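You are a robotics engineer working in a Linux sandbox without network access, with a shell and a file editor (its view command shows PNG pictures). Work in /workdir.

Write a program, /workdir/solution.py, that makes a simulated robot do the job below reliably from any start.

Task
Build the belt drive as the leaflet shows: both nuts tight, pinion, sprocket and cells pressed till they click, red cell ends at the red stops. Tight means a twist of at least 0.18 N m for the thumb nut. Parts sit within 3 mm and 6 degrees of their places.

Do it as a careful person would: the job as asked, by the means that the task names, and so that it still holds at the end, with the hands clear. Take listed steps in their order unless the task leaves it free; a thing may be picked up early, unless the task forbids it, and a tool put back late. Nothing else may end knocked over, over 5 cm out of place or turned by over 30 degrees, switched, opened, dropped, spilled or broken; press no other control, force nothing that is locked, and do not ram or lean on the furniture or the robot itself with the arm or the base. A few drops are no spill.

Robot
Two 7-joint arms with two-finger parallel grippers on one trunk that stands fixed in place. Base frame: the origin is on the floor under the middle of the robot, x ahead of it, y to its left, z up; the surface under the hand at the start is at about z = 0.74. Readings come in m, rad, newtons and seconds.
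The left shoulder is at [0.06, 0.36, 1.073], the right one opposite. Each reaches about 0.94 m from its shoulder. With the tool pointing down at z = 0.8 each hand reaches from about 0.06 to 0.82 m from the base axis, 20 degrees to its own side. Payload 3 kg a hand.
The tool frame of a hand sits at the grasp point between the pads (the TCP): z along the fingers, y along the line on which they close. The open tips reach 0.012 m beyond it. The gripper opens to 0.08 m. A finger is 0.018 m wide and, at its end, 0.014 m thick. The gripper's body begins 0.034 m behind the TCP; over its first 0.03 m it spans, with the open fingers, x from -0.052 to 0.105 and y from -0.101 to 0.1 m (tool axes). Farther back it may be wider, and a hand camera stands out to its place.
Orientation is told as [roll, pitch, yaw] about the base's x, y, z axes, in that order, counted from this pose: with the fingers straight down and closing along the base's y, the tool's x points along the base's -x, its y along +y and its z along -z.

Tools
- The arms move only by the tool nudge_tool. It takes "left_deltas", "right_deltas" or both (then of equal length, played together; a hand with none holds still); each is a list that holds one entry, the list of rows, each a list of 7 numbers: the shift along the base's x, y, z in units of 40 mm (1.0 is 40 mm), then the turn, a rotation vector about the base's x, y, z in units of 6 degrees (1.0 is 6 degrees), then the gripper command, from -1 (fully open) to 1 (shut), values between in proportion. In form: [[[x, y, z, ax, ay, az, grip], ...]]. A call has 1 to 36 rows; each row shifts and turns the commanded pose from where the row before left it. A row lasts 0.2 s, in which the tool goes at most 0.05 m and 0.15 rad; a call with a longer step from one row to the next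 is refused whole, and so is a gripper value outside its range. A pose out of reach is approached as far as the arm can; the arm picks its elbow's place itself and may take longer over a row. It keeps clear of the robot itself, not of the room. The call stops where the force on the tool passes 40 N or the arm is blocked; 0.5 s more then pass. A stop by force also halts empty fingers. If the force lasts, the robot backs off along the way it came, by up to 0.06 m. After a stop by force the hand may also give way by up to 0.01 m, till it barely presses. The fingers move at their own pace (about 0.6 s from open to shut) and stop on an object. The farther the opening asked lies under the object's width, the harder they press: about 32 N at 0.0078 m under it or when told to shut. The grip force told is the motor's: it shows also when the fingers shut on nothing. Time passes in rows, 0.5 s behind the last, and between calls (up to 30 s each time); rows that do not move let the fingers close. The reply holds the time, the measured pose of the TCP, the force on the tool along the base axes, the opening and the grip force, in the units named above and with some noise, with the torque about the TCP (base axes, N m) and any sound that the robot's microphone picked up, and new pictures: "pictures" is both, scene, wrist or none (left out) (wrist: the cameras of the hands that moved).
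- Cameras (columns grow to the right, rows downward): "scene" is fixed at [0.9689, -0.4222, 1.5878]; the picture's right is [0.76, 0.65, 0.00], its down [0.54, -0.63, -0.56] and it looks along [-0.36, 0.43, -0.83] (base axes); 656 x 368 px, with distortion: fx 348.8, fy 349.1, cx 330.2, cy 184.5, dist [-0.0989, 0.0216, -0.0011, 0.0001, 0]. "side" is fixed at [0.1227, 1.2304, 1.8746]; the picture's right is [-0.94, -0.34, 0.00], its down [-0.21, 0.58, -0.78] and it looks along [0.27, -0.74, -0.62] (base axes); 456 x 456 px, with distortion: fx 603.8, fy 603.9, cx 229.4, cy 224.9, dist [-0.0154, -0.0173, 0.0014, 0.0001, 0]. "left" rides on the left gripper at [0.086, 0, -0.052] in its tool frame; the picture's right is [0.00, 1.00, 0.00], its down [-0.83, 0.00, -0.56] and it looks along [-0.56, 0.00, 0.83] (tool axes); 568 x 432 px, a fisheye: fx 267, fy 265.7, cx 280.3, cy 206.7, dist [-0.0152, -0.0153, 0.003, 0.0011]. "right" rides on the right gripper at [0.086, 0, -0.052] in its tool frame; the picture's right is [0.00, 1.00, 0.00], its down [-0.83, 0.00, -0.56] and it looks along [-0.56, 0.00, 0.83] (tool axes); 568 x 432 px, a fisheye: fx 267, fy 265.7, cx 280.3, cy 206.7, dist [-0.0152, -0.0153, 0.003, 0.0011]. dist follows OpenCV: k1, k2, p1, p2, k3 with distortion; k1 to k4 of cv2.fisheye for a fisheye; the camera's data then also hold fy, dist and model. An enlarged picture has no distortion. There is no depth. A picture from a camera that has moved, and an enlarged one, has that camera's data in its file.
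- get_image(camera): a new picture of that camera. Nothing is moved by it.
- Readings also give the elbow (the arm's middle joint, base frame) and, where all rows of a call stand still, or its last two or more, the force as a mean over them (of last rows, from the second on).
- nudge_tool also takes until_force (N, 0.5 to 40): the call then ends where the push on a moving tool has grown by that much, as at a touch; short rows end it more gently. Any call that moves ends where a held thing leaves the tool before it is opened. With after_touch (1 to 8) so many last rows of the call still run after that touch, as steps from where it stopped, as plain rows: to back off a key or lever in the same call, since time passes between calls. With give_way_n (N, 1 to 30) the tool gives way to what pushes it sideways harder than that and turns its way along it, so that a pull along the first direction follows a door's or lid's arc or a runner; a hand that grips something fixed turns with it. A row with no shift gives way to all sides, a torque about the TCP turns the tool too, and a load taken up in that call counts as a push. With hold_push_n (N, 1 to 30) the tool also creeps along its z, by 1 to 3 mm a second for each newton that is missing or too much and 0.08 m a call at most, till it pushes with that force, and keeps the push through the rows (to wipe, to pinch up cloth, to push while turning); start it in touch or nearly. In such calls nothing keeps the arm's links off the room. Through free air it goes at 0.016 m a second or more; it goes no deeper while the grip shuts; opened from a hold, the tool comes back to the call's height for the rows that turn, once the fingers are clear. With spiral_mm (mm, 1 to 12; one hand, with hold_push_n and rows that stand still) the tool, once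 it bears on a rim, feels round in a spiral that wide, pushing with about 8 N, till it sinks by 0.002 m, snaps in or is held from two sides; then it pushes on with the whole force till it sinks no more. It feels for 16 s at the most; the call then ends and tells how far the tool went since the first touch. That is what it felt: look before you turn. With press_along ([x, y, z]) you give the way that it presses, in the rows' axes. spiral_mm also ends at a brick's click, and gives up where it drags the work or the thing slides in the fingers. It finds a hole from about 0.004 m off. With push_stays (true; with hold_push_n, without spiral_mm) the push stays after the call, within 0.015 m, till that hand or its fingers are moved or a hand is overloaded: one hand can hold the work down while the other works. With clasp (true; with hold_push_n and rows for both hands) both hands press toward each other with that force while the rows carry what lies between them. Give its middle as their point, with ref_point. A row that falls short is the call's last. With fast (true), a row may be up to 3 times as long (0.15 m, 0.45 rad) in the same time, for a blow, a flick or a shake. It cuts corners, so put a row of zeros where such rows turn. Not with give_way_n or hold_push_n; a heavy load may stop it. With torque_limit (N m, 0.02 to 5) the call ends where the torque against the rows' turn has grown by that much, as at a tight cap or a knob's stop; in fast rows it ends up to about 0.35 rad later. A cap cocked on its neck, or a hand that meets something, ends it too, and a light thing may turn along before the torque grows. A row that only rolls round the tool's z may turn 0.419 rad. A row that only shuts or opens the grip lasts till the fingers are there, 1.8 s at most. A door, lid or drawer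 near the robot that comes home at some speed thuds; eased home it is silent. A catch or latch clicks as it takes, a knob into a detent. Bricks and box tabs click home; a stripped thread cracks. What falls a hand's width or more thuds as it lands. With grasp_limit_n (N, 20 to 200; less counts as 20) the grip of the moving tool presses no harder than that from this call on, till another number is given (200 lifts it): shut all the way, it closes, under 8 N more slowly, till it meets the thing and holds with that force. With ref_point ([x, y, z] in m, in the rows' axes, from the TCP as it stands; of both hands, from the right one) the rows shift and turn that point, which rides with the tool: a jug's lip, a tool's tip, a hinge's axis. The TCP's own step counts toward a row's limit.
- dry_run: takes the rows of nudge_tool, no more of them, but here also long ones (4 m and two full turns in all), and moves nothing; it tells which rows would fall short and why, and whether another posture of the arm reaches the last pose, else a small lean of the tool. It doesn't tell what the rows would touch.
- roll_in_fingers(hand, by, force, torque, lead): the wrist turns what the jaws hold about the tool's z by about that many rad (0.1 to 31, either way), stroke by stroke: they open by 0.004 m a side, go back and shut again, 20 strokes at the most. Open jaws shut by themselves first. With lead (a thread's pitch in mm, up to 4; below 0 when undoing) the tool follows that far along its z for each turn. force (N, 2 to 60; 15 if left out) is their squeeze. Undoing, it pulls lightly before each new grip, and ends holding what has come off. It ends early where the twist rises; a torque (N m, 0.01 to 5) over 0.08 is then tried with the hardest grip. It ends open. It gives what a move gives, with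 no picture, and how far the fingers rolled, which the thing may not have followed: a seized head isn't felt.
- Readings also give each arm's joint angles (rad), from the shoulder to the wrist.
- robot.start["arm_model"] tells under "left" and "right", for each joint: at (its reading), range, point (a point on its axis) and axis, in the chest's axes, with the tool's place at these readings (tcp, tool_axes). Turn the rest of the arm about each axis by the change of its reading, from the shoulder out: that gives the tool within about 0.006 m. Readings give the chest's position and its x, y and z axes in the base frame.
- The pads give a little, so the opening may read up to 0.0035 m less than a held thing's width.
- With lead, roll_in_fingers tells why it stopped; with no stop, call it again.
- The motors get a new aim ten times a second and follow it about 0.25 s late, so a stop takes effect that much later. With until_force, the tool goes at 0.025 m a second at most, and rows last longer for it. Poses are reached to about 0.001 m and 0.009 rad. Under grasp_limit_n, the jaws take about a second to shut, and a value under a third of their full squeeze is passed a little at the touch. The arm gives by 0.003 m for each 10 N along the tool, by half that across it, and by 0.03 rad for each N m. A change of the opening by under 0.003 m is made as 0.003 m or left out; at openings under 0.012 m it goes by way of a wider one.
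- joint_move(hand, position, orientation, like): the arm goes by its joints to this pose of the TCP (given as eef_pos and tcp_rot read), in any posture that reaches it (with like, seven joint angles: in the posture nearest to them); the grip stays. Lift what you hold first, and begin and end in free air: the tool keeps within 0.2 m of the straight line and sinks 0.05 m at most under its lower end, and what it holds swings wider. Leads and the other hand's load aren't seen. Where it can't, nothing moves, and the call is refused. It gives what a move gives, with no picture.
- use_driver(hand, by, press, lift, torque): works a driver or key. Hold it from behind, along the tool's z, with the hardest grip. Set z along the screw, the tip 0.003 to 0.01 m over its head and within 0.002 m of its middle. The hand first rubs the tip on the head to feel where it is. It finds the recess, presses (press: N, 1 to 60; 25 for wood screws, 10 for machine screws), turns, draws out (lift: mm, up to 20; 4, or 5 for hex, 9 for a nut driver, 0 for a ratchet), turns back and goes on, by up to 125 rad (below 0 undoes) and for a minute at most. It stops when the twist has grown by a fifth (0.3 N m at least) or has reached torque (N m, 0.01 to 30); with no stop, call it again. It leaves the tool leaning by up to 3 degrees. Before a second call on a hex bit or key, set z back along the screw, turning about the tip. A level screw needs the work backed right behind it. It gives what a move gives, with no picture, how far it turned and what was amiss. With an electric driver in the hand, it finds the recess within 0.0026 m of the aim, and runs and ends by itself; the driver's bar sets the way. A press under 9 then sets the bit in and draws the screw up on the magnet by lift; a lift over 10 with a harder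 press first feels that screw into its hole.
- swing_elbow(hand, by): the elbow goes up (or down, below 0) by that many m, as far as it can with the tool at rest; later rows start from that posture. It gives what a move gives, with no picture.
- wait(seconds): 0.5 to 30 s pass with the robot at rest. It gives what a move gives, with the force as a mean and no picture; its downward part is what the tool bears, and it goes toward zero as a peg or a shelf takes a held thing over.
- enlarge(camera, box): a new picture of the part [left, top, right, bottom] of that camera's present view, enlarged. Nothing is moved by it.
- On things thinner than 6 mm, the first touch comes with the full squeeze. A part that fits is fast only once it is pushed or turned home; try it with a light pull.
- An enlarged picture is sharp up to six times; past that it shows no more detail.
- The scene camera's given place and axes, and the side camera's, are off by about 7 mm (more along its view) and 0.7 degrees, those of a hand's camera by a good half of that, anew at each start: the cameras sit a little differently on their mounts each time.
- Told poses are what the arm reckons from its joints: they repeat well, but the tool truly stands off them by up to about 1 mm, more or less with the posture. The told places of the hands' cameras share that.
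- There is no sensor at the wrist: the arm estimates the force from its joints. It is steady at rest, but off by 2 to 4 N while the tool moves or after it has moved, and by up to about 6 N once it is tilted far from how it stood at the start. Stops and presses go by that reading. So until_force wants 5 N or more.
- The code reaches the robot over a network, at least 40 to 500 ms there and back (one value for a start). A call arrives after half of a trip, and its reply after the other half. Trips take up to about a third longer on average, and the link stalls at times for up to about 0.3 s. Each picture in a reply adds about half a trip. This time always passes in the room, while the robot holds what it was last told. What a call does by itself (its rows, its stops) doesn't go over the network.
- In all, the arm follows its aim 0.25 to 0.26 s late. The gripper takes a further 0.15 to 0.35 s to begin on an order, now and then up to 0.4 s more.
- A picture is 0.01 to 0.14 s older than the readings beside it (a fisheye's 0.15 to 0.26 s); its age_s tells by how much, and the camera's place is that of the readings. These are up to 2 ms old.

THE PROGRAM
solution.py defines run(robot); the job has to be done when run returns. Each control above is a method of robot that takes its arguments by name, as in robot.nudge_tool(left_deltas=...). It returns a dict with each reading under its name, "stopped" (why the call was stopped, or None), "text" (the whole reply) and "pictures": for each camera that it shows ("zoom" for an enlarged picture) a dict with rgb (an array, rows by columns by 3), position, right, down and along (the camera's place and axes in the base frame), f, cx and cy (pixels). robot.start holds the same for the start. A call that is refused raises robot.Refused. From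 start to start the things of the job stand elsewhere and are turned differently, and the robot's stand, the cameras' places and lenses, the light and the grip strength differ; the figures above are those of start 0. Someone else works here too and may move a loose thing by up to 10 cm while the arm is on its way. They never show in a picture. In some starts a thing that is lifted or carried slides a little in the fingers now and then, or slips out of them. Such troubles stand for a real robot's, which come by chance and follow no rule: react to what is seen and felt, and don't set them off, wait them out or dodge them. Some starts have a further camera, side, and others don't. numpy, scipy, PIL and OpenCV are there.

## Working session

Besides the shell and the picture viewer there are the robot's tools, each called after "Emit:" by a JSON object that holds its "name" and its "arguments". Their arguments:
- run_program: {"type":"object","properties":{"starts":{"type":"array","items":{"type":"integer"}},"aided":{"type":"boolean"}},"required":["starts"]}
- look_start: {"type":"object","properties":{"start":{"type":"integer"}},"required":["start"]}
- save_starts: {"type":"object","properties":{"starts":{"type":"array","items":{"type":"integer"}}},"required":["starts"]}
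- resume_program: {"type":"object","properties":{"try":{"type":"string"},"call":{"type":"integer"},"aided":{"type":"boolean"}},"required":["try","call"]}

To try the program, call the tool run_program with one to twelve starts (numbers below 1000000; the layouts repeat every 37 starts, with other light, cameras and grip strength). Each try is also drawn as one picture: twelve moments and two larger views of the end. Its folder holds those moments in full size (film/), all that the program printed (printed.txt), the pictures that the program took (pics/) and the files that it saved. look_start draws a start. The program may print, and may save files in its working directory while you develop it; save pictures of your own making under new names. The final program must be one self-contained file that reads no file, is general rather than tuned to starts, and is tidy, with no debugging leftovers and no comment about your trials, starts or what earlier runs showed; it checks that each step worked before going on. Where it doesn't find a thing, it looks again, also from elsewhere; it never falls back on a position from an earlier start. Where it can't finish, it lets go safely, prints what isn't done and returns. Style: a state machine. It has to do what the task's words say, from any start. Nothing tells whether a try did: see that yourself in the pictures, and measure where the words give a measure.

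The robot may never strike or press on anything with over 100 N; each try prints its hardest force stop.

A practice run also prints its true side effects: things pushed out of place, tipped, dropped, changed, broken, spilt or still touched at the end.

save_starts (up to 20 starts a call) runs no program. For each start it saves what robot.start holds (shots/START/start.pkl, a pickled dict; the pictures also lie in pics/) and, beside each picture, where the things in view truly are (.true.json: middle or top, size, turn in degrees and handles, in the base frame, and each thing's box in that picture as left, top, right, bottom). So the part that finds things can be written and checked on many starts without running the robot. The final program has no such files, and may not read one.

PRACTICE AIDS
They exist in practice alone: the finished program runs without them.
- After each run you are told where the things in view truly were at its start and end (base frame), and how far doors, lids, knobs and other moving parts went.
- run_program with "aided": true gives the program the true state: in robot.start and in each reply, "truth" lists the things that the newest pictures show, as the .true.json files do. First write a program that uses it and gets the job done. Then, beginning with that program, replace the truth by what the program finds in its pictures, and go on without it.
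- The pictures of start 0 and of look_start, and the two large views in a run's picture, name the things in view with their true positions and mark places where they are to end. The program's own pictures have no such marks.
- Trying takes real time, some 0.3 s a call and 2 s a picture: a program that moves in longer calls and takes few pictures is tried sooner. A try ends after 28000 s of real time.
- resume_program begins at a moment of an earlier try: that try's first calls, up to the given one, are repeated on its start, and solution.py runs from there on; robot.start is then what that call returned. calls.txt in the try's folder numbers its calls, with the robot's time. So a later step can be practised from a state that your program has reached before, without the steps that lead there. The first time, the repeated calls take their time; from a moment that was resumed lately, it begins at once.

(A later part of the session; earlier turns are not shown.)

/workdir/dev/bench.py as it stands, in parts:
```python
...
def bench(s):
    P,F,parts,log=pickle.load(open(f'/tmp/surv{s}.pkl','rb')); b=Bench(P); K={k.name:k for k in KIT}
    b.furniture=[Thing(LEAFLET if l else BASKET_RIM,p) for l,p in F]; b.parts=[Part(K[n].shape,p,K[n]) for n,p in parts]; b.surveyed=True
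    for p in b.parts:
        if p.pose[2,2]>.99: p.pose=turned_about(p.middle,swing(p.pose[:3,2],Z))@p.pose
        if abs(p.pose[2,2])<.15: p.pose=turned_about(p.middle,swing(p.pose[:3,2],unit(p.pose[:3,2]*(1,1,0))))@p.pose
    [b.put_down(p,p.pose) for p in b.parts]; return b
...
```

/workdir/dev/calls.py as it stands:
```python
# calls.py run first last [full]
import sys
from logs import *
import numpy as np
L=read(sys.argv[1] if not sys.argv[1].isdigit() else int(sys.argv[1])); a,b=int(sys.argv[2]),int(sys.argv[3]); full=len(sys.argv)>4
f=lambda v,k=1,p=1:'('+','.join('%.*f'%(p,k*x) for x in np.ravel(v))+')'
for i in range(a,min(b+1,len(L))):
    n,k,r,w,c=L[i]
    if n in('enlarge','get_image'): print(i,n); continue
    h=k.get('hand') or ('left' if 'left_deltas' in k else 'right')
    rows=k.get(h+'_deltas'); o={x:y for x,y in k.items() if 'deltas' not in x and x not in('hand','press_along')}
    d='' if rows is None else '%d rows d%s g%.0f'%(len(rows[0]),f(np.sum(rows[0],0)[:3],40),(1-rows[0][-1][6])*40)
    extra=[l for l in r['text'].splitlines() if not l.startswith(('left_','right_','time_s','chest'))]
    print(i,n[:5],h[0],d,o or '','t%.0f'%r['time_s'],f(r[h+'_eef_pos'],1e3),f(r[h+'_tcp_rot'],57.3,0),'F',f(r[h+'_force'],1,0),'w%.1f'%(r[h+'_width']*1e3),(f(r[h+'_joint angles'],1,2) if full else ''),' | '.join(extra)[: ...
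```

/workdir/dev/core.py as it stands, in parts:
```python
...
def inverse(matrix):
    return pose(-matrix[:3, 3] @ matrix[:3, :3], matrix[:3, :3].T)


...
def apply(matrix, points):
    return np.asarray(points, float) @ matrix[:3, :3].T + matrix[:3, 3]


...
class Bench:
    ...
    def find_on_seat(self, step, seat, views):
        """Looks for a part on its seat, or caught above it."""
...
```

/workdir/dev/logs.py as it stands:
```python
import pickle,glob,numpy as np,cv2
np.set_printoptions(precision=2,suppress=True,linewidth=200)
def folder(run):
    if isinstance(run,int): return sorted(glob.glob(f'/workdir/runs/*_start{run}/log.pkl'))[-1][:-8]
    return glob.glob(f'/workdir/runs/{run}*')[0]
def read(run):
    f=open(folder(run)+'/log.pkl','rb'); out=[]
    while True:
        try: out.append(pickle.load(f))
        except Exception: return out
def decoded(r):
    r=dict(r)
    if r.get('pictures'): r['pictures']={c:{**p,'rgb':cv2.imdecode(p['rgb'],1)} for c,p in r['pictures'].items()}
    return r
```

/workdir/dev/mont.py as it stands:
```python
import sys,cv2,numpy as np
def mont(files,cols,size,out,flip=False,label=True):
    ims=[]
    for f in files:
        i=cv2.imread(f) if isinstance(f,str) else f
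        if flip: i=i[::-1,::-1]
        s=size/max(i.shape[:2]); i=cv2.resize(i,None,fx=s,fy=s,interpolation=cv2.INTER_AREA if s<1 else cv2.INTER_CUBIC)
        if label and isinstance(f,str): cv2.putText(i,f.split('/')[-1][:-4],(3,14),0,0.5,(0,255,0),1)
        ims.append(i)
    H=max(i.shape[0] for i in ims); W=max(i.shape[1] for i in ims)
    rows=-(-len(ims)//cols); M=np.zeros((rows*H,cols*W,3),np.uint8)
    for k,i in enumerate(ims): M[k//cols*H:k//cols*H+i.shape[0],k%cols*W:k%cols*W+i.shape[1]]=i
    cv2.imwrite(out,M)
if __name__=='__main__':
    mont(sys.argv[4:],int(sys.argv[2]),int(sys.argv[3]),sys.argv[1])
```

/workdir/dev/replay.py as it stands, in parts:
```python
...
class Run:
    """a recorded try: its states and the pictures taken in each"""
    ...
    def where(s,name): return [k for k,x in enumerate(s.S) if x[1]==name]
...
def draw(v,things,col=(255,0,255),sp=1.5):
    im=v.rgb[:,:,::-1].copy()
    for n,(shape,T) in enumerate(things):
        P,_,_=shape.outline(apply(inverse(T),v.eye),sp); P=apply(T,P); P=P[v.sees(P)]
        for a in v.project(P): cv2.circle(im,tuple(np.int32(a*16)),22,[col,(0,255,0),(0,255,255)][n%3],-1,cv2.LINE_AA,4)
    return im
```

```bash
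cd /workdir && for s in 9 5 8; do echo == $s; grep "roll\|twist\|not yet\|Done: tighten" runs/019_start$s/spy.txt | cut -c1-260; done
```

```text
== 9
      roll (683.9,31.2,846.7) fingers rolled: 14.992 [('(684.0,32.0,833.0)', 94.0, 0)]
      roll (683.7,32.9,843.4) fingers rolled: 14.992 [('(684.0,32.0,831.0)', -46.0, 0)]
      roll (682.4,32.4,843.7) fingers rolled: 14.992 [('(683.0,32.0,829.0)', -148.0, 0)]
      roll (683.0,32.0,843.4) fingers rolled: 7.627 rose to the torque asked for [('(683.0,32.0,829.0)', -151.0, 0)]
Done: tighten the first nut.
      roll (683.0,-145.5,845.1) fingers rolled: 14.992 [('(683.0,32.0,829.0)', -151.0, 0), ('(683.0,-144.0,833.0)', 10.0, 0)]
      roll (682.9,-144.6,841.5) fingers rolled: 14.992 [('(683.0,31.0,829.0)', -151.0, 0), ('(683.0,-145.0,831.0)', -130.0, 0)]
      roll (683.4,-144.7,840.1) fingers rolled: 10.681 rose to the torque asked for [('(683.0,31.0,829.0)', -151.0, 0), ('(683.0,-145.0,829.0)', 127.0, 0)]
Done: tighten the second nut.
  twist ['[-151.0] 0.06'] [-151.0] 0.32
  twist ['[127.0] 0.01', '[127.0] 0.24', '[127.0] 0.30', '[127.0] 0.19', '[127.0] 0.09'] [127.0] 0.20
== 5
      roll (684.2,131.1,846.8) fingers rolled: 14.992 [('(684.0,131.0,833.0)', -86.0, 0)]
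      roll (683.7,130.9,839.8) fingers rolled: 14.992 [('(684.0,131.0,831.0)', 134.0, 0)]
      roll (684.4,131.0,839.0) fingers rolled: 9.006 rose to the torque asked for [('(685.0,132.0,829.0)', 34.0, 0)]
The nut is not yet tight.
      roll (684.7,131.2,845.9) fingers rolled: 14.992 [('(685.0,131.0,829.0)', 32.0, 0)]
      roll (684.9,131.8,839.6) fingers rolled: 2.653 rose to the torque asked for [('(685.0,132.0,829.0)', 34.0, 0)]
The nut is not yet tight.
      roll (684.3,131.2,846.7) fingers rolled: 14.992 [('(685.0,132.0,829.0)', 32.0, 0)]
      roll (685.0,131.1,840.2) fingers rolled: 10.821 [('(685.0,132.0,829.0)', 28.0, 0)]
      roll (684.5,131.7,839.4) fingers rolled: 8.639 rose to the torque asked for [('(685.0,132.0,829.0)', 26.0, 0)]
Done: tighten the first nut.
      roll (682.0,-45.1,847.3) fingers rolled: 14.992 [('(682.0,-45.0,833.0)', -55.0, 0), ('(685.0,131.0,829.0)', 26.0, 0)]
      roll (682.8,-44.6,843.0) fingers rolled: 14.992 [('(682.0,-45.0,831.0)', 164.0, 0), ('(685.0,131.0,829.0)', 26.0, 0)]
      roll (682.0,-45.5,843.0) fingers rolled: 8.465 rose to the torque asked for [('(682.0,-45.0,829.0)', 70.0, 0), ('(685.0,131.0,829.0)', 26.0, 0)]
Done: tighten the second nut.
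  twist ['[26.0] 0.52'] [26.0] 0.69
  twist ['[71.0] 0.05', '[71.0] 0.08', '[71.0] 0.17', '[71.0] 0.18', '[71.0] 0.17'] [70.0] 0.26
== 8
      roll (685.5,80.9,843.8) fingers rolled: 14.992 [('(685.0,81.0,833.0)', -148.0, 0)]
      roll (685.3,80.8,839.1) fingers rolled: 14.992 [('(685.0,81.0,831.0)', 73.0, 0)]
      roll (685.2,80.7,838.5) fingers rolled: 14.992 [('(685.0,82.0,829.0)', -31.0, 0)]
      roll (685.0,81.5,839.6) fingers rolled: 4.677 rose to the torque asked for [('(685.0,82.0,829.0)', -32.0, 0)]
Done: tighten the first nut.
      roll (685.7,-94.4,843.8) fingers rolled: 14.992 [('(685.0,-94.0,833.0)', 138.0, 0), ('(685.0,82.0,829.0)', -32.0, 0)]
      roll (685.5,-94.3,838.3) fingers rolled: 14.992 [('(685.0,-94.0,831.0)', -2.0, 0), ('(685.0,82.0,829.0)', -32.0, 0)]
      roll (685.1,-94.1,838.1) fingers rolled: 8.098 rose to the torque asked for [('(685.0,-94.0,829.0)', -106.0, 0), ('(685.0,82.0,829.0)', -32.0, 0)]
Done: tighten the second nut.
  twist ['[-32.0] 0.02', '[-32.0] 0.12', '[-32.0] 0.06', '[-32.0] 0.18', '[-32.0] 0.09'] [-32.0] 0.05
  twist ['[-106.0] 0.11', '[-106.0] 0.21', '[-106.0] 0.30'] [-107.0] 0.37
```

```bash
cd /workdir && sed -i "s|    return glob.glob(f'/workdir/runs/{run}\*')\[0\]|    return (glob.glob(f'/workdir/runs/{run}') or glob.glob(f'/workdir/runs/{run}*'))[0]|" dev/logs.py && for s in 5 8 9; do echo == $s; grep -B7 -A1 "not on its\|not yet\|Trouble" runs/019_start$s/spy.txt | grep -v "roll\|choose_part" | cut -c1-170; done | head -120
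```

```text
== 5
      seat (-1.5,-1.1,-0.0) rot(0.0,0.0,-0.0)
[458] insert t624
      touch, off by (0.3,0.1,9.1)
      push 10 {'spiral_mm': 3} z 828.0 clicks 3 stopped in row 5 (right hand): it sank and bears again, or is held from two sides; the commanded pose is now the measured 
[470] release t640
[472] verify t643
      seated? 0.88 (-0.6,-0.4,8.0) rot(5.9,-6.2,0.8)
The bridge is not on its seat.
--
      push 10 {'spiral_mm': 3} z 847.7 clicks 3 stopped in row 5 (left hand): it sank and bears again, or is held from two sides; the commanded pose is now the measured o
[551] tighten t746
[563] verify t918
      seated? 0.85 (-0.3,1.0,2.5) rot(0.0,0.0,-0.1)
The nut is not yet tight.
[568] regrip t921
[574] tighten t931
[584] verify t1027
      seated? 0.95 (-0.6,1.0,2.8) rot(0.0,0.0,-0.1)
The nut is not yet tight.
[589] regrip t1031
== 8
[117] insert t209
[128] release t224
[131] press t228
      push 20 {} z 799.4 clicks 1 
      push 28 {} z 799.3 clicks 1 
[142] verify t248
      seated? 0.30 (0.9,0.4,4.1) rot(4.7,-0.0,7.1)
The cell is not on its seat.
[147] search_for_part t253
== 9
[513] aim t940
      in hand 0.55 (-0.1,-0.0,-0.2) rot(-0.0,0.1,-0.0)
      seat (-0.1,0.4,-0.2) rot(0.0,0.0,-0.2)
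[519] insert t946
[529] release t960
[531] verify t963
      seated? 0.65 (-1.4,0.3,2.8) rot(0.0,0.0,-0.0)
The white gear is not on its seat.
```

```bash
cd /workdir/dev && cat > t_i.py <<'E'
from replay import *
ims=[]
for s,n in ((17,256),(9,531),(5,563),(8,142)):
    R=Run('019_start%d'%s)
    k=[k for k in R.where('verify') if R.S[k][0]==n][0]
    job,views=R.views(k); st=job.step
    found=job.bench.find_on_seat(st,job.seat,views)
    tr=[x for x in R.L[n+1:n+8] if x[2].get('truth')][-1][2]['truth']
    print(s,F_(apply(job.seat,st.kind.shape.middle)),found.score,[(t['centre'],t.get('tilt'),t.get('yaw')) for t in tr if t['name'].split()[-1] in st.kind.name and (len(st.kind.name.split())==1 or t['name']==st.kind.name)])
    for v in views:
        ims.append(draw(v,[(st.kind.shape,job.seat),(st.kind.shape,found.pose)],sp=2))
        print('   ',F_(apply(inverse(job.bench.plate),v.eye)))
mont(ims,4,330,'/tmp/a.png')
E
python3 t_i.py; sed -n 1,200p ../src/45_search.py
```

```text
17 (684.3,68.9,774.1) 0.6100300392884427 [([0.684, 0.069, 0.774], 0, -68.0)]
    (25.8,153.0,63.5)
    (-29.7,152.2,83.0)
9 (684.2,-30.6,795.6) 0.6574596211137892 [([0.684, -0.031, 0.795], 0, -106.0)]
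    (-21.8,81.9,142.9)
    (-65.6,48.7,162.7)
5 (685.3,131.2,828.6) 0.8496961468950378 [([0.834, 0.152, 0.75], 46, 104.0), ([0.685, 0.132, 0.829], 0, 34.0)]
    (46.6,174.5,161.9)
    (-7.0,186.2,182.0)
8 (617.6,31.3,771.3) 0.3036201253211036 [([0.618, -0.045, 0.771], 135, -90.0), ([0.618, 0.025, 0.778], 16, -90.0)]
    (-123.6,42.0,125.4)
    (-123.3,-12.8,146.0)
# ------------------------------------------------------------------ searching by looks

def grid(xs, ys, zs):
    return np.stack(np.meshgrid(xs, ys, zs, indexing="ij"), -1).astype(float)


def sunflower(count):
    """Points spread evenly over the unit disc."""
    radii, angles = np.sqrt((np.arange(count) + 0.5) / count), 2.39996 * np.arange(count)
    return np.c_[radii * np.cos(angles), radii * np.sin(angles)]


def template(shape, place, view, others):
    """What a shape at this place should show: channels, pixels, and weights that sum up its looks.

    Its colours count for it inside its outline and against it just outside, and its edges
    count for it.  The last result is the share of the shape that is in sight.
    """
    eye, rim = apply(inverse(place), view.eye), max(4.0, 0.06 * shape.reach)
    facing = swing(Z, unit(shape.middle - eye))[:, :2].T
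    probes = shape.middle + (shape.reach + rim) * sunflower(350 if shape.reach < 60 else 1500) @ facing
    core, body, halo = (shape.entries(eye, probes, slack) for slack in (0.5, -0.3 * rim, -rim))
    inside = np.isfinite(core.min(0))
    outside = np.isfinite(halo.min(0)) & ~np.isfinite(body.min(0))
    colours = np.array([CHANNELS[solid.colour] for solid in shape.solids])
    edge, tangents, _ = shape.outline(eye, min(0.2 * shape.reach, 12))
    points = apply(place, np.vstack([eye + (probes - eye)[inside] * core.min(0)[inside, None], probes[outside], edge]))
    pixels, seen = view.project(points), view.sees(points, others)
    dx, dy = (view.project(apply(place, edge + 0.1 * tangents)) - pixels[len(pixels) - len(edge):]).T
    directions = np.rint(np.arctan2(dx, -dy) / math.pi * EDGE_DIRECTIONS).astype(int) % EDGE_DIRECTIONS
    channels = np.concatenate([colours[core.argmin(0)[inside]], colours[halo.argmin(0)[outside]],
                               len(COLOURS) + directions])
    group = np.repeat([0, 1, 2], [inside.sum(), outside.sum(), len(edge)])[seen]
    weights = (np.array([0.6, -0.6, 0.4]) / np.maximum(np.bincount(group, minlength=3), 5))[group]
    return channels[seen], pixels[seen], weights / 255, np.mean(seen)


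def looks(shape, place, shifts, views, others):
    """How much the pictures look like the shape, from 0 to 1, at each of some small shifts of its place."""
    total, sight = np.zeros(len(shifts)), 0.0
    middle = apply(place, shape.middle)
    for view in views:
        channels, pixels, weights, share = template(shape, place, view, others)
        if share > 0.2:
            moves = view.feature_index(view.project(middle + shifts) - view.project(middle))
            index = channels * view.features[0].size + view.feature_index(pixels)
            total += share * (view.features.take(index + moves[:, None], mode="clip") @ weights)
            sight += share
    return total / max(sight, 0.6)


def best_places(shape, places, shifts, views, others, penalty=lambda place: 0):
    """Some rough places, each at its best shift, the best first."""
    scores = np.array([looks(shape, place, shifts, views, others) - penalty(place) for place in places])
    return [shifted(places[index], shifts[scores[index].argmax()]) for index in np.argsort(-scores.max(1))]


def attitudes(kind):
    """The ways in which a part may stand, lean or lie."""
    if kind is BRIDGE:
        return [turn(Z * bearing) for bearing in np.arange(0, math.tau, 4 * DEG)]
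    tilts = [tilt * DEG for tilt in (0, 15, 30, 55, 75, 90, 105, 125, 155, 180) if tilt <= 90 or not kind.reversible]
    return [turn(Z * bearing) @ turn(Y * tilt) for tilt in tilts for bearing in np.linspace(
        0, math.tau, max(1, round(math.tau * math.sin(tilt) * kind.shape.reach / 8)), endpoint=False)]


def resting(kind, attitude, spot):
    """The place of a part with its coloured portion over the spot and its lowest point level with it."""
    offsets = (kind.shape.points - kind.badge.middle) @ attitude.T
    return pose(spot - offsets[:, 2].min() * Z - attitude @ kind.badge.middle, attitude)


@dataclass
class Sighting:
    pose: np.ndarray
    score: float


def judge(kind, fit, views, others):
    """How well a fitted part agrees with the pictures, from 0 to 1."""
    return Sighting(fit.pose, 0.6 * looks(kind.shape, fit.pose, np.zeros((1, 3)), views, others)[0] + 0.4 * fit.support)


def settle(kind, start, views, others, doubt=4.0, may_lean=True):
    """Fits a part from a rough place."""
    angle = min(0.3, 1.5 * doubt / kind.shape.reach)
    turns = (angle, angle, angle * (kind is BRIDGE)) if may_lean else (0, 0, angle)
    windows = [doubt * share for share in (1, 0.7, 0.5) if doubt * share > 1] + [1, 0.6, 0.6]
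    fit = fit_edges(kind.shape, start, views, (doubt, doubt, doubt, *turns), windows, others,
                    start[:3, :3] if may_lean else np.eye(3))
    return judge(kind, fit, views, others)


def levelled(kind, sighting, views, others):
    """The part set upright or lying flat, if the pictures agree with that as well."""
    axis = sighting.pose[:3, 2]
    level = np.sign(axis[2]) * Z if abs(axis[2]) > 0.7 else unit(axis * (1, 1, 0))
    if angle_between(axis, level) > min(16 * DEG, 3 / kind.shape.reach):
        return sighting
    start = turned_about(apply(sighting.pose, kind.shape.middle), swing(axis, level)) @ sighting.pose
    trial = settle(kind, start, views, others, 1.5, may_lean=False)
    return trial if trial.score > sighting.score - 0.06 else sighting


def find_in_hand(kind, expected, views, sure_of_lean):
    """Where a part sits between the pads: about where it was taken, unless it has slid or turned."""
    views = [view.from_the_hand() for view in views]
    lean = 0.004 if sure_of_lean else 0.04
    fit = fit_edges(kind.shape, expected, views, (0.3, 0.5, 0.3, 0.004, lean, 0.004), (1.5, 1, 0.6, 0.6),
                    size_doubt=0.02 * (kind is not BRIDGE))
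    kept = judge(kind, fit, views, ())
    angles = np.arange(-50, 51, 10) * DEG * min(1, 25 / kind.shape.reach)
    places = [turned_about(PAD_CENTRE * Z, turn(Y * angle)) @ expected for angle in angles]
    shifts = grid(ticks(-9, 9, 1.5), [0], ticks(-6, 15, 1.5)).reshape(-1, 3)
    angle = min(0.15, 3 / kind.shape.reach)
    slid = max((judge(kind, fit_edges(kind.shape, start, views, (2, 0.5, 2, 0.01, angle, 0.01), (2, 1.5, 1, 0.6, 0.6)), views, ())
                for start in best_places(kind.shape, places, shifts, views, ())[:3]), key=lambda found: found.score)
    turned = angle_between(slid.pose[:3, 2], expected[:3, 2])
    return slid if slid.score > kept.score + 0.06 + 0.2 * turned else kept


class Overview:
    """The colours that several pictures agree on, at some heights over a grid of floor points.

    A picture counts only where it shows no known thing, down to the lowest of the heights.
    """
    SPACING = 4

    def __init__(self, views, floor, heights=(0,), known=()):
        self.floor, flat = floor[:, :, 0], floor.reshape(-1, 3)
        self.agreed = np.zeros((len(COLOURS), *self.floor.shape[:2]))
        for height in heights:
            total, count = np.zeros((len(COLOURS), len(flat)), np.float32), np.zeros(len(flat))
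            for view in views:
                rays = flat + height * Z - view.eye
                beyond = view.eye + rays * (1 - (height - heights[0]) / rays[:, 2:])
                seen = view.sees(beyond, known)
                colours = view.features[:len(COLOURS)].reshape(len(COLOURS), -1)
                total[:, seen] += np.log(colours[:, view.feature_index(view.project(beyond[seen]))] / 255 + 0.1)
                count += seen
            agreed = (np.exp(total / np.maximum(count, 1)) - 0.1) * (count >= (2 if height else 1))
            self.agreed = np.maximum(self.agreed, agreed.reshape(self.agreed.shape))

    def patches(self, colour, free=True):
        """The points of each patch of a colour where the ground is free, the largest first."""
        labels, count = ndimage.label(ndimage.gaussian_filter(self.agreed[CHANNELS[colour]] * free, 0.8) > 0.3)
        return sorted((self.floor[labels == label] for label in range(1, count + 1)), key=len, reverse=True)
```

View /tmp/a.png

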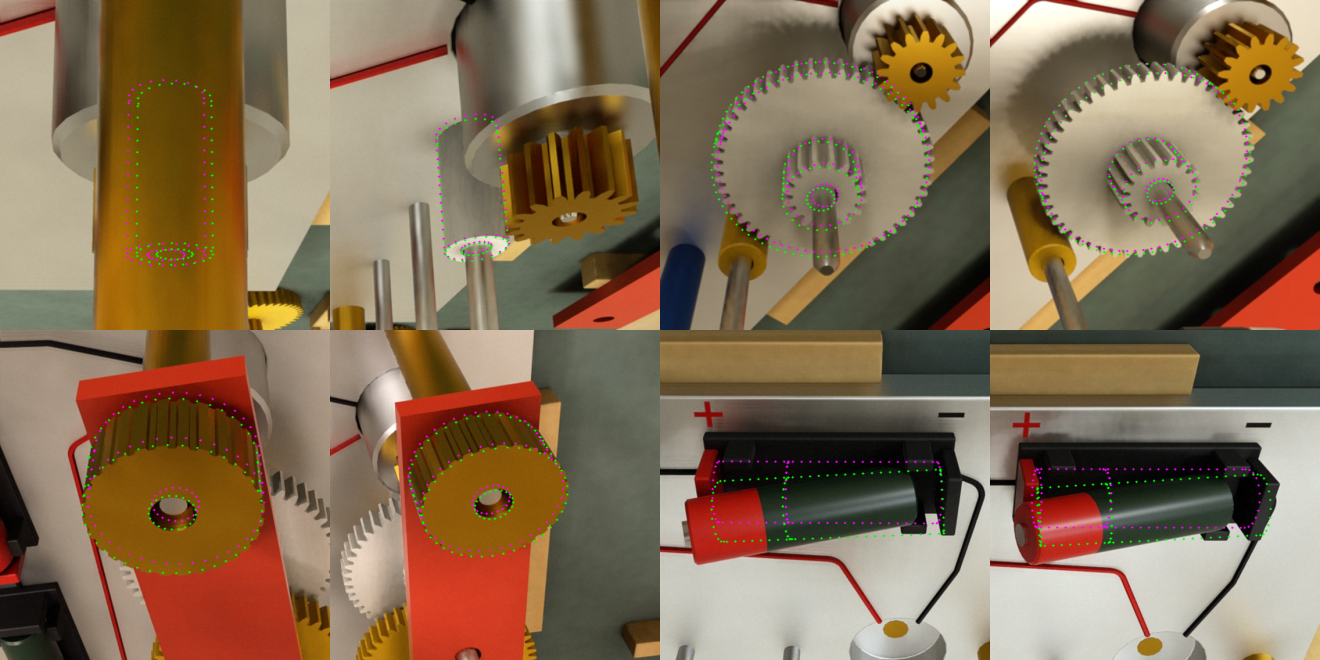

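```bash
cd /workdir && head -22 runs/019_start14/spy.txt | cut -c1-160; cat src/40_fit.py; grep -v "choose_part" runs/019_start9/spy.txt | sed -n 1,95p | cut -c1-130
```

```text
[2] find_plate t0
[6] survey t4
      plate (639.9,-55.6,750.7) 0.15
      plate (634.6,-58.9,748.3) 0.15
Trouble in 'survey': the two cameras disagree about the plate.
[48] recover t70
[48] find_plate t70
Trouble in 'find_plate': the left arm did not reach its goal.
[52] recover t81
[52] find_plate t81
Trouble in 'find_plate': the left arm did not reach its goal.
[56] recover t84
[56] find_plate t84
Trouble in 'find_plate': the left arm did not reach its goal.
[60] recover t88
[60] find_plate t88
Trouble in 'find_plate': the left arm did not reach its goal.
[64] recover t92
[64] find_plate t92
Trouble in 'find_plate': the left arm did not reach its goal.
[68] recover t95
[68] find_plate t95
# ------------------------------------------------------------------- fitting by edges

def nearest_edges(view, pixels, normals, window, ramp):
    """Looks along each normal for the nearest strong edge; gives its offset and its contrast.

    A row of teeth is averaged along its length and so becomes one edge, `ramp` pixels soft.
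    """
    fine = max(0.5, window / 7)
    step = np.maximum(fine, ramp / 2.5)[:, None]
    steps = np.arange(-13, 14)
    tangents = normals[:, ::-1] * (-1, 1)
    line = pixels[:, None] + (step * steps)[..., None] * normals[:, None]
    image = blurred(view, 2.0 ** round(math.log2(0.8 * fine)))
    breadth = np.maximum(2.5 * fine, 1.3 * ramp)[:, None]
    profile = np.mean([sample(image, line + (k * breadth * tangents)[:, None]) for k in np.linspace(-1, 1, 7)], axis=0)
    rise = profile[:, 4:] + profile[:, 3:-1] - profile[:, 1:-3] - profile[:, :-4]
    contrast = np.linalg.norm(rise, axis=2) / 2 * np.sqrt(120 / (profile[:, 2:-2].mean(2) + 30))
    before, here, after = contrast[:, :-2], contrast[:, 1:-1], contrast[:, 2:]
    offsets = step * steps[3:-3]
    nearness = np.exp(-0.5 * (offsets / np.maximum(0.6 * window, ramp)[:, None]) ** 2)
    merit = np.minimum(here, 45) * nearness * ((here >= before) & (here > after))
    best = (np.arange(len(pixels)), merit.argmax(1))
    bend = np.minimum(before[best] - 2 * here[best] + after[best], -1e-6)
    offset = offsets[best] + step[:, 0] * np.clip((before[best] - after[best]) / (2 * bend), -0.5, 0.5)
    return offset, here[best] * (merit[best] > 0)


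@dataclass
class Fit:
    pose: np.ndarray
    support: float
    correction: np.ndarray


def fit_edges(shape, start, views, doubt, windows, others=(), axes=np.eye(3), mount_doubt=(0,) * 6,
              size_doubt=0.0, spacing=1.5):
    """Moves a shape until its edges lie on those of the pictures.

    `doubt` tells how far the shape may be shifted along and turned about `axes`, and
    `mount_doubt` the same for the camera on its mount.  `windows` are the distances, in
    millimetres, within which edges are sought in each round.  The support of the result is
    the share of the visible outline that lies on an edge.
    """
    spread = np.array([*doubt, *mount_doubt, size_doubt], float)
    free = np.flatnonzero(spread)
    pivot = apply(start, shape.middle)

    def placed(state):
        rotation = turn(axes @ state[3:6])
        return pose(pivot + axes @ state[:3] + rotation @ (start[:3, 3] - pivot), rotation @ start[:3, :3])

    def mount(state):
        return pose(state[6:9], turn(state[9:12]))

    def projected(view, state, points):
        grown = shape.middle + (points - shape.middle) * (1 + state[12])
        return view.lens(apply(inverse(view.pose @ mount(state)) @ placed(state), grown))

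    state, support = np.zeros(13), 0.0
    for window in windows:
        rows = []
        for view in views:
            place = placed(state)
            scale = view.pixels_per_mm(apply(place, shape.middle))
            points, tangents, teeth = shape.outline(apply(inverse(place), view.eye), max(spacing, 3 / scale))
            seen = view.sees(apply(place, points), others)
            if seen.sum() < 6:
                continue
            points, tangents, teeth = points[seen], tangents[seen], teeth[seen]
            pixels = projected(view, state, points)
            normals = unit(projected(view, state, points + 0.05 * tangents) - pixels)[:, ::-1] * (-1, 1)
            reach = max(window * scale, 1.5)
            offset, contrast = nearest_edges(view, pixels, normals, reach, 1.2 * teeth * scale)
            slopes = [((projected(view, state + 1e-4 * np.eye(13)[k], points) - pixels) * normals).sum(1) / 1e-4
                      for k in free]
            noise = np.sqrt(0.3 ** 2 + (0.1 * scale) ** 2 + (0.3 * teeth * scale) ** 2)
            rows.append(np.column_stack([offset, contrast, noise, np.hypot(noise, 0.25 * reach), *slopes]))
        if not rows:
            return Fit(start, 0.0, pose())
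        table = np.vstack(rows)
        offset, contrast, noise, tolerance = table[:, :4].T
        slopes, trust, change = table[:, 4:], np.clip((contrast - 5) / 15, 0, 1), np.zeros(len(free))
        for _ in range(5):
            weight = 0.3 * trust / (1 + ((offset - slopes @ change) / tolerance) ** 2) / noise ** 2
            normal = slopes.T @ (slopes * weight[:, None]) + np.diag(spread[free] ** -2.0)
            change = np.linalg.solve(normal, slopes.T @ (weight * offset) - state[free] / spread[free] ** 2)
        state[free] += change
        support = float(np.mean(trust * (abs(offset - slopes @ change) < 2.5 * noise)))
    return Fit(placed(state), support, mount(state))


[2] find_plate t0
[6] survey t4
      plate (658.4,-57.0,762.3) 0.71
      plate (658.1,-57.1,761.3) 0.65
      missing []
      plan right cost 18.5 lean inf skew 0 tilt 1 st 613
[48] inspect t65
      seen cell 0.63 at (76.8,-146.1,-5.1) tilt 90.0 moved (0.5,1.3,-0.3)
      plan right cost 17.5 lean inf skew 0 tilt 0 st 613
[52] pick_up t104
[58] aim t115
[58] set_down t115
      touch, off by (-0.4,1.0,1.0)
      plan left cost 2.8 lean -90 skew 0 tilt 0 st 589
[64] inspect t128
      seen cell 0.75 at (-201.0,-120.4,-12.8) tilt 90.0 moved (-0.7,-1.3,1.2)
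      plan left cost 1.8 lean -90 skew 0 tilt 0 st 590
[69] pick_up t140
[78] aim t152
      in hand 0.83 (-0.3,-0.4,-0.3) rot(-0.0,1.0,-0.4)
      seat (-0.9,0.1,0.6) rot(0.0,0.0,0.3)
[84] insert t157
[95] release t171
[97] press t174
      push 20 {} z 790.2 clicks 1 
[105] verify t189
      seated? 0.66 (1.1,-0.0,-0.5) rot(-0.0,-0.0,-1.4)
Done: press the first cell in.
      no plan
There seems to be no way to take the cell.
[110] search_for_part t193
      missing []
      plan right cost 19.2 lean -60 skew 0 tilt 9 st 701
[116] inspect t202
      seen cell 0.60 at (113.9,-81.7,-2.8) tilt 76.1 moved (-10.6,-40.5,-7.1)
      no plan
      no plan
There seems to be no way to take the cell.
[122] search_for_part t230
      missing []
      DRAG (-76.5,23.3,0.0)plan right cost 27.2 lean 0 skew 0 tilt 22 st 629
[128] inspect t244
      seen cell 0.74 at (150.9,-325.6,-5.8) tilt 90.0 moved (1.2,1.7,-1.4)
      DRAG (-77.5,19.9,0.0)plan right cost 28.4 lean 0 skew 0 tilt 31 st 624
[132] drag t258
      push 8 {} z 766.2 clicks 1 
[141] search_for_part t283
      missing []
      no plan
There seems to be no way to take the cell.
[147] search_for_part t292
      missing []
      DRAG (-42.3,15.3,0.0)plan right cost 26.9 lean 0 skew 0 tilt 20 st 635
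[153] inspect t304
      seen cell 0.72 at (149.1,-324.6,-6.4) tilt 90.0 moved (2.0,0.0,-1.9)
      DRAG (-43.6,11.3,0.0)plan right cost 28.6 lean 0 skew 0 tilt 31 st 689
      DRAG (-43.6,11.3,0.0)plan right cost 28.6 lean 0 skew 0 tilt 31 st 689
[157] inspect t318
      seen cell 0.73 at (149.2,-324.9,-5.6) tilt 90.0 moved (0.1,-0.3,-0.5)
      DRAG (-43.5,11.4,0.0)plan right cost 27.6 lean 0 skew 0 tilt 31 st 689
[161] drag t335
      push 8 {} z 766.3 clicks 1 
[170] search_for_part t357
      missing []
      DRAG (-43.0,13.2,0.0)plan right cost 27.5 lean 0 skew 0 tilt 14 st 653
[176] inspect t366
      seen cell 0.74 at (149.7,-323.5,-5.2) tilt 90.0 moved (1.9,0.7,-1.5)
      DRAG (-19.0,6.2,0.0)plan right cost 27.4 lean 0 skew 0 tilt 10 st 626
      DRAG (-19.0,6.2,0.0)plan right cost 27.4 lean 0 skew 0 tilt 10 st 626
[180] inspect t379
      seen cell 0.23 at (149.5,-323.7,-5.1) tilt 90.0 moved (-0.1,-0.2,-0.1)
The cell is no longer where it was.
[184] search_for_part t399
      missing []
      DRAG (-43.0,13.2,0.0)plan right cost 27.5 lean 0 skew 0 tilt 14 st 653
[190] inspect t408
      seen cell 0.76 at (149.6,-323.7,-5.3) tilt 90.0 moved (2.2,0.6,-1.6)
      DRAG (-19.0,6.2,0.0)plan right cost 27.4 lean 0 skew 0 tilt 10 st 626
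      DRAG (-19.0,6.2,0.0)plan right cost 27.4 lean 0 skew 0 tilt 10 st 626
[194] inspect t423
      seen cell 0.24 at (149.3,-323.8,-5.6) tilt 90.0 moved (-0.3,-0.1,-0.5)
The cell is no longer where it was.
[198] search_for_part t443
      missing []
      DRAG (-43.0,13.1,0.0)plan right cost 27.5 lean 0 skew 0 tilt 14 st 653
[204] inspect t452
      seen cell 0.72 at (151.2,-324.8,-8.2) tilt 90.0 moved (4.2,-0.9,-4.6)
      DRAG (-19.0,6.4,0.0)plan right cost 27.4 lean 0 skew 0 tilt 10 st 628
      DRAG (-19.0,6.4,0.0)plan right cost 27.4 lean 0 skew 0 tilt 10 st 628
[208] inspect t466
      seen cell 0.23 at (149.4,-323.6,-5.7) tilt 90.0 moved (-1.8,1.2,-0.6)
The cell is no longer where it was.
[212] search_for_part t485
      missing []
      DRAG (-42.9,13.5,0.0)plan right cost 27.5 lean 0 skew 0 tilt 14 st 653
```

```bash
cd /workdir && grep -v "choose_part" runs/019_start9/spy.txt | sed -n 96,135p | cut -c1-130; python3 dev/calls.py 019_start9 132 141 | cut -c1-330;  python3 dev/calls.py 019_start9 161 170 | cut -c1-330
```

```text
[218] inspect t495
      seen cell 0.79 at (149.9,-323.3,-4.5) tilt 91.7 moved (2.0,1.3,-0.6)
      DRAG (-42.5,14.7,0.0)plan right cost 26.9 lean 0 skew 0 tilt 20 st 638
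      DRAG (-42.5,14.7,0.0)plan right cost 26.9 lean 0 skew 0 tilt 20 st 638
[222] inspect t509
      seen cell 0.68 at (149.3,-322.8,-6.5) tilt 90.0 moved (-0.5,0.5,-2.0)
      DRAG (-18.9,6.5,0.0)plan right cost 27.4 lean 0 skew 0 tilt 10 st 626
[226] drag t528
      push 8 {} z 777.0 clicks 1 
[235] search_for_part t552
      missing []
      no plan
There seems to be no way to take the cell.
[241] search_for_part t560
      missing []
      plan right cost 26.7 lean 130 skew -48 tilt 35 st 628
[247] inspect t569
      seen cell 0.74 at (138.4,-319.0,-4.7) tilt 90.0 moved (1.5,0.1,-1.7)
      plan right cost 15.0 lean 120 skew -48 tilt 30 st 634
[251] pick_up t584
[262] aim t599
      in hand 0.71 (0.1,0.0,0.2) rot(-0.1,-0.0,0.1)
      seat (-0.4,0.1,-0.1) rot(-0.0,0.0,-0.0)
[268] insert t606
[279] release t619
[281] press t622
      push 20 {} z 790.1 clicks 2 
[289] verify t637
      seated? 0.71 (0.4,0.3,-0.2) rot(-0.0,-0.0,-0.8)
Done: press the second cell in.
      plan left cost 18.0 lean -40 skew 0 tilt 50 st 492
[294] inspect t642
      seen motor 0.65 at (-161.1,9.6,-9.6) tilt 90.0 moved (-0.4,0.5,-2.5)
      plan left cost 17.0 lean -40 skew 0 tilt 50 st 491
[299] pick_up t657
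[309] aim t671
[309] set_down t671
      plan left cost 2.5 lean 0 skew 0 tilt 0 st 489
[315] inspect t684
      seen motor 0.55 at (-77.9,185.8,11.0) tilt 0.0 moved (1.9,5.6,1.5)
132 enlarge
133 nudge r 1 rows d(0.0,0.0,0.0) g1  t265 (788.4,-373.5,807.7) (-11,20,86) F (0,2,2) w0.0  right joints allow a turn about the tool's z of: [3.84, -2.793]
134 nudge r 6 rows d(11.6,-6.7,2.3) g1  t267 (800.7,-379.8,810.5) (-11,29,100) F (-3,3,2) w0.0  right joints allow a turn about the tool's z of: [4.014, -2.618]
135 nudge r 1 rows d(-0.7,-0.4,-0.5) g1  t268 (799.0,-380.6,809.0) (-12,30,99) F (-1,2,2) w0.0  right joints allow a turn about the tool's z of: [4.014, -2.618]
136 nudge r 1 rows d(1.0,0.4,1.0) g1  t269 (800.5,-380.1,810.2) (-11,29,99) F (-1,2,2) w0.0  right joints allow a turn about the tool's z of: [4.014, -2.618]
137 nudge r 1 rows d(-0.5,-0.1,-0.2) g1  t270 (800.4,-380.1,810.2) (-12,30,99) F (-1,2,1) w0.0  right joints allow a turn about the tool's z of: [4.014, -2.618]
138 nudge r 11 rows d(-0.4,-0.1,-29.4) g1 {'until_force': 7} t273 (799.5,-380.2,780.9) (-11,29,99) F (1,4,3) w0.0  right joints allow a turn about the tool's z of: [4.014, -2.618]
139 nudge r 34 rows d(-77.5,19.9,0.0) g1 {'hold_push_n': 8} t280 (725.0,-362.2,766.2) (-12,30,99) F (6,-0,9) w0.0  right joints allow a turn about the tool's z of: [4.189, -2.793]
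140 nudge r 6 rows d(0.0,0.0,15.0) g1  t282 (721.5,-361.3,776.7) (-12,29,99) F (0,4,3) w0.0  right joints allow a turn about the tool's z of: [4.189, -2.793]
141 nudge r 4 rows d(3.5,-0.9,4.5) g1  t283 (725.0,-362.2,780.7) (-11,29,99) F (-0,1,3) w0.0  right joints allow a turn about the tool's z of: [4.189, -2.793]
161 enlarge
162 nudge r 1 rows d(0.0,0.0,0.0) g1  t342 (799.7,-366.8,818.1) (-12,30,54) F (1,-0,0) w0.0  right joints allow a turn about the tool's z of: [2.967, -2.967]
163 nudge r 6 rows d(-3.1,-15.6,-15.3) g1  t344 (796.9,-382.5,801.8) (-12,30,54) F (2,-1,1) w0.0  right joints allow a turn about the tool's z of: [3.142, -2.967]
164 nudge r 1 rows d(-0.3,0.1,1.0) g1  t344 (797.2,-382.4,803.3) (-11,29,54) F (1,-1,-0) w0.0  right joints allow a turn about the tool's z of: [3.142, -2.967]
165 nudge r 1 rows d(-0.6,-0.0,-0.5) g1  t345 (795.8,-381.9,803.3) (-12,30,55) F (2,2,-1) w0.0  right joints allow a turn about the tool's z of: [3.142, -3.142]
166 nudge r 1 rows d(0.8,-0.5,-0.5) g1  t346 (796.9,-382.9,802.2) (-11,29,54) F (0,2,-0) w0.0  right joints allow a turn about the tool's z of: [2.967, -3.142]
167 nudge r 9 rows d(-0.3,0.5,-21.2) g1 {'until_force': 7} t348 (796.0,-382.8,781.3) (-12,30,54) F (-2,3,2) w0.0  right joints allow a turn about the tool's z of: [2.967, -3.142]
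168 nudge r 23 rows d(-43.5,11.4,0.0) g1 {'hold_push_n': 8} t354 (755.0,-371.2,766.3) (-12,30,54) F (4,0,5) w0.0  right joints allow a turn about the tool's z of: [3.142, -3.142]
169 nudge r 6 rows d(0.0,0.0,15.0) g1  t356 (753.1,-370.9,778.0) (-12,30,54) F (-2,2,2) w0.0  right joints allow a turn about the tool's z of: [3.142, -3.142]
170 nudge r 3 rows d(1.9,-0.3,3.3) g1  t357 (755.1,-371.8,781.3) (-12,30,54) F (-2,2,1) w0.0  right joints allow a turn about the tool's z of: [3.142, -3.142]
```

```bash
cd /workdir/dev && cat > t_i.py <<'E'
from replay import *
ims=[]
R=Run('019_start9')
for n in (48,116,128,153,176,180):
    k=[k for k in R.where('inspect') if R.S[k][0]==n][0]
    job,views=R.views(k); p=job.plan.part
    tr=[x for x in R.L[n+1:n+5] if x[2].get('truth')][-1][2]['truth']
    print(n,F_(p.middle),[(t['centre'],t.get('tilt'),t.get('yaw')) for t in tr if t['name']=='cell'])
    for v in views:
        ims.append(draw(v,[(p.shape,p.pose)],sp=3))
print([(t['centre'],t.get('tilt'),t.get('yaw')) for t in R.L[0][2]['truth'] if t['name']=='cell'])
mont(ims,4,300,'/tmp/a.png')
E
python3 t_i.py
```

```text
48 (734.3,-204.6,756.9) [([0.735, -0.203, 0.756], 0, 65.0), ([0.809, -0.383, 0.756], 0, -14.0)]
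116 (782.7,-98.4,766.2) [([0.618, -0.095, 0.771], 1, -90.0), ([0.809, -0.383, 0.756], 0, -14.0)]
128 (807.4,-384.6,757.4) [([0.618, -0.095, 0.771], 1, -90.0), ([0.809, -0.383, 0.756], 0, -14.0)]
153 (804.9,-381.9,757.3) [([0.618, -0.095, 0.771], 1, -90.0), ([0.807, -0.382, 0.756], 0, -14.0)]
176 (805.6,-381.5,758.1) [([0.618, -0.095, 0.771], 1, -90.0), ([0.808, -0.381, 0.756], 22, -18.0)]
180 (807.4,-380.8,756.7) [([0.618, -0.095, 0.771], 1, -90.0), ([0.808, -0.381, 0.756], 22, -18.0)]
[([0.735, -0.203, 0.756], 0, 65.0), ([0.809, -0.383, 0.756], 0, -14.0)]
```

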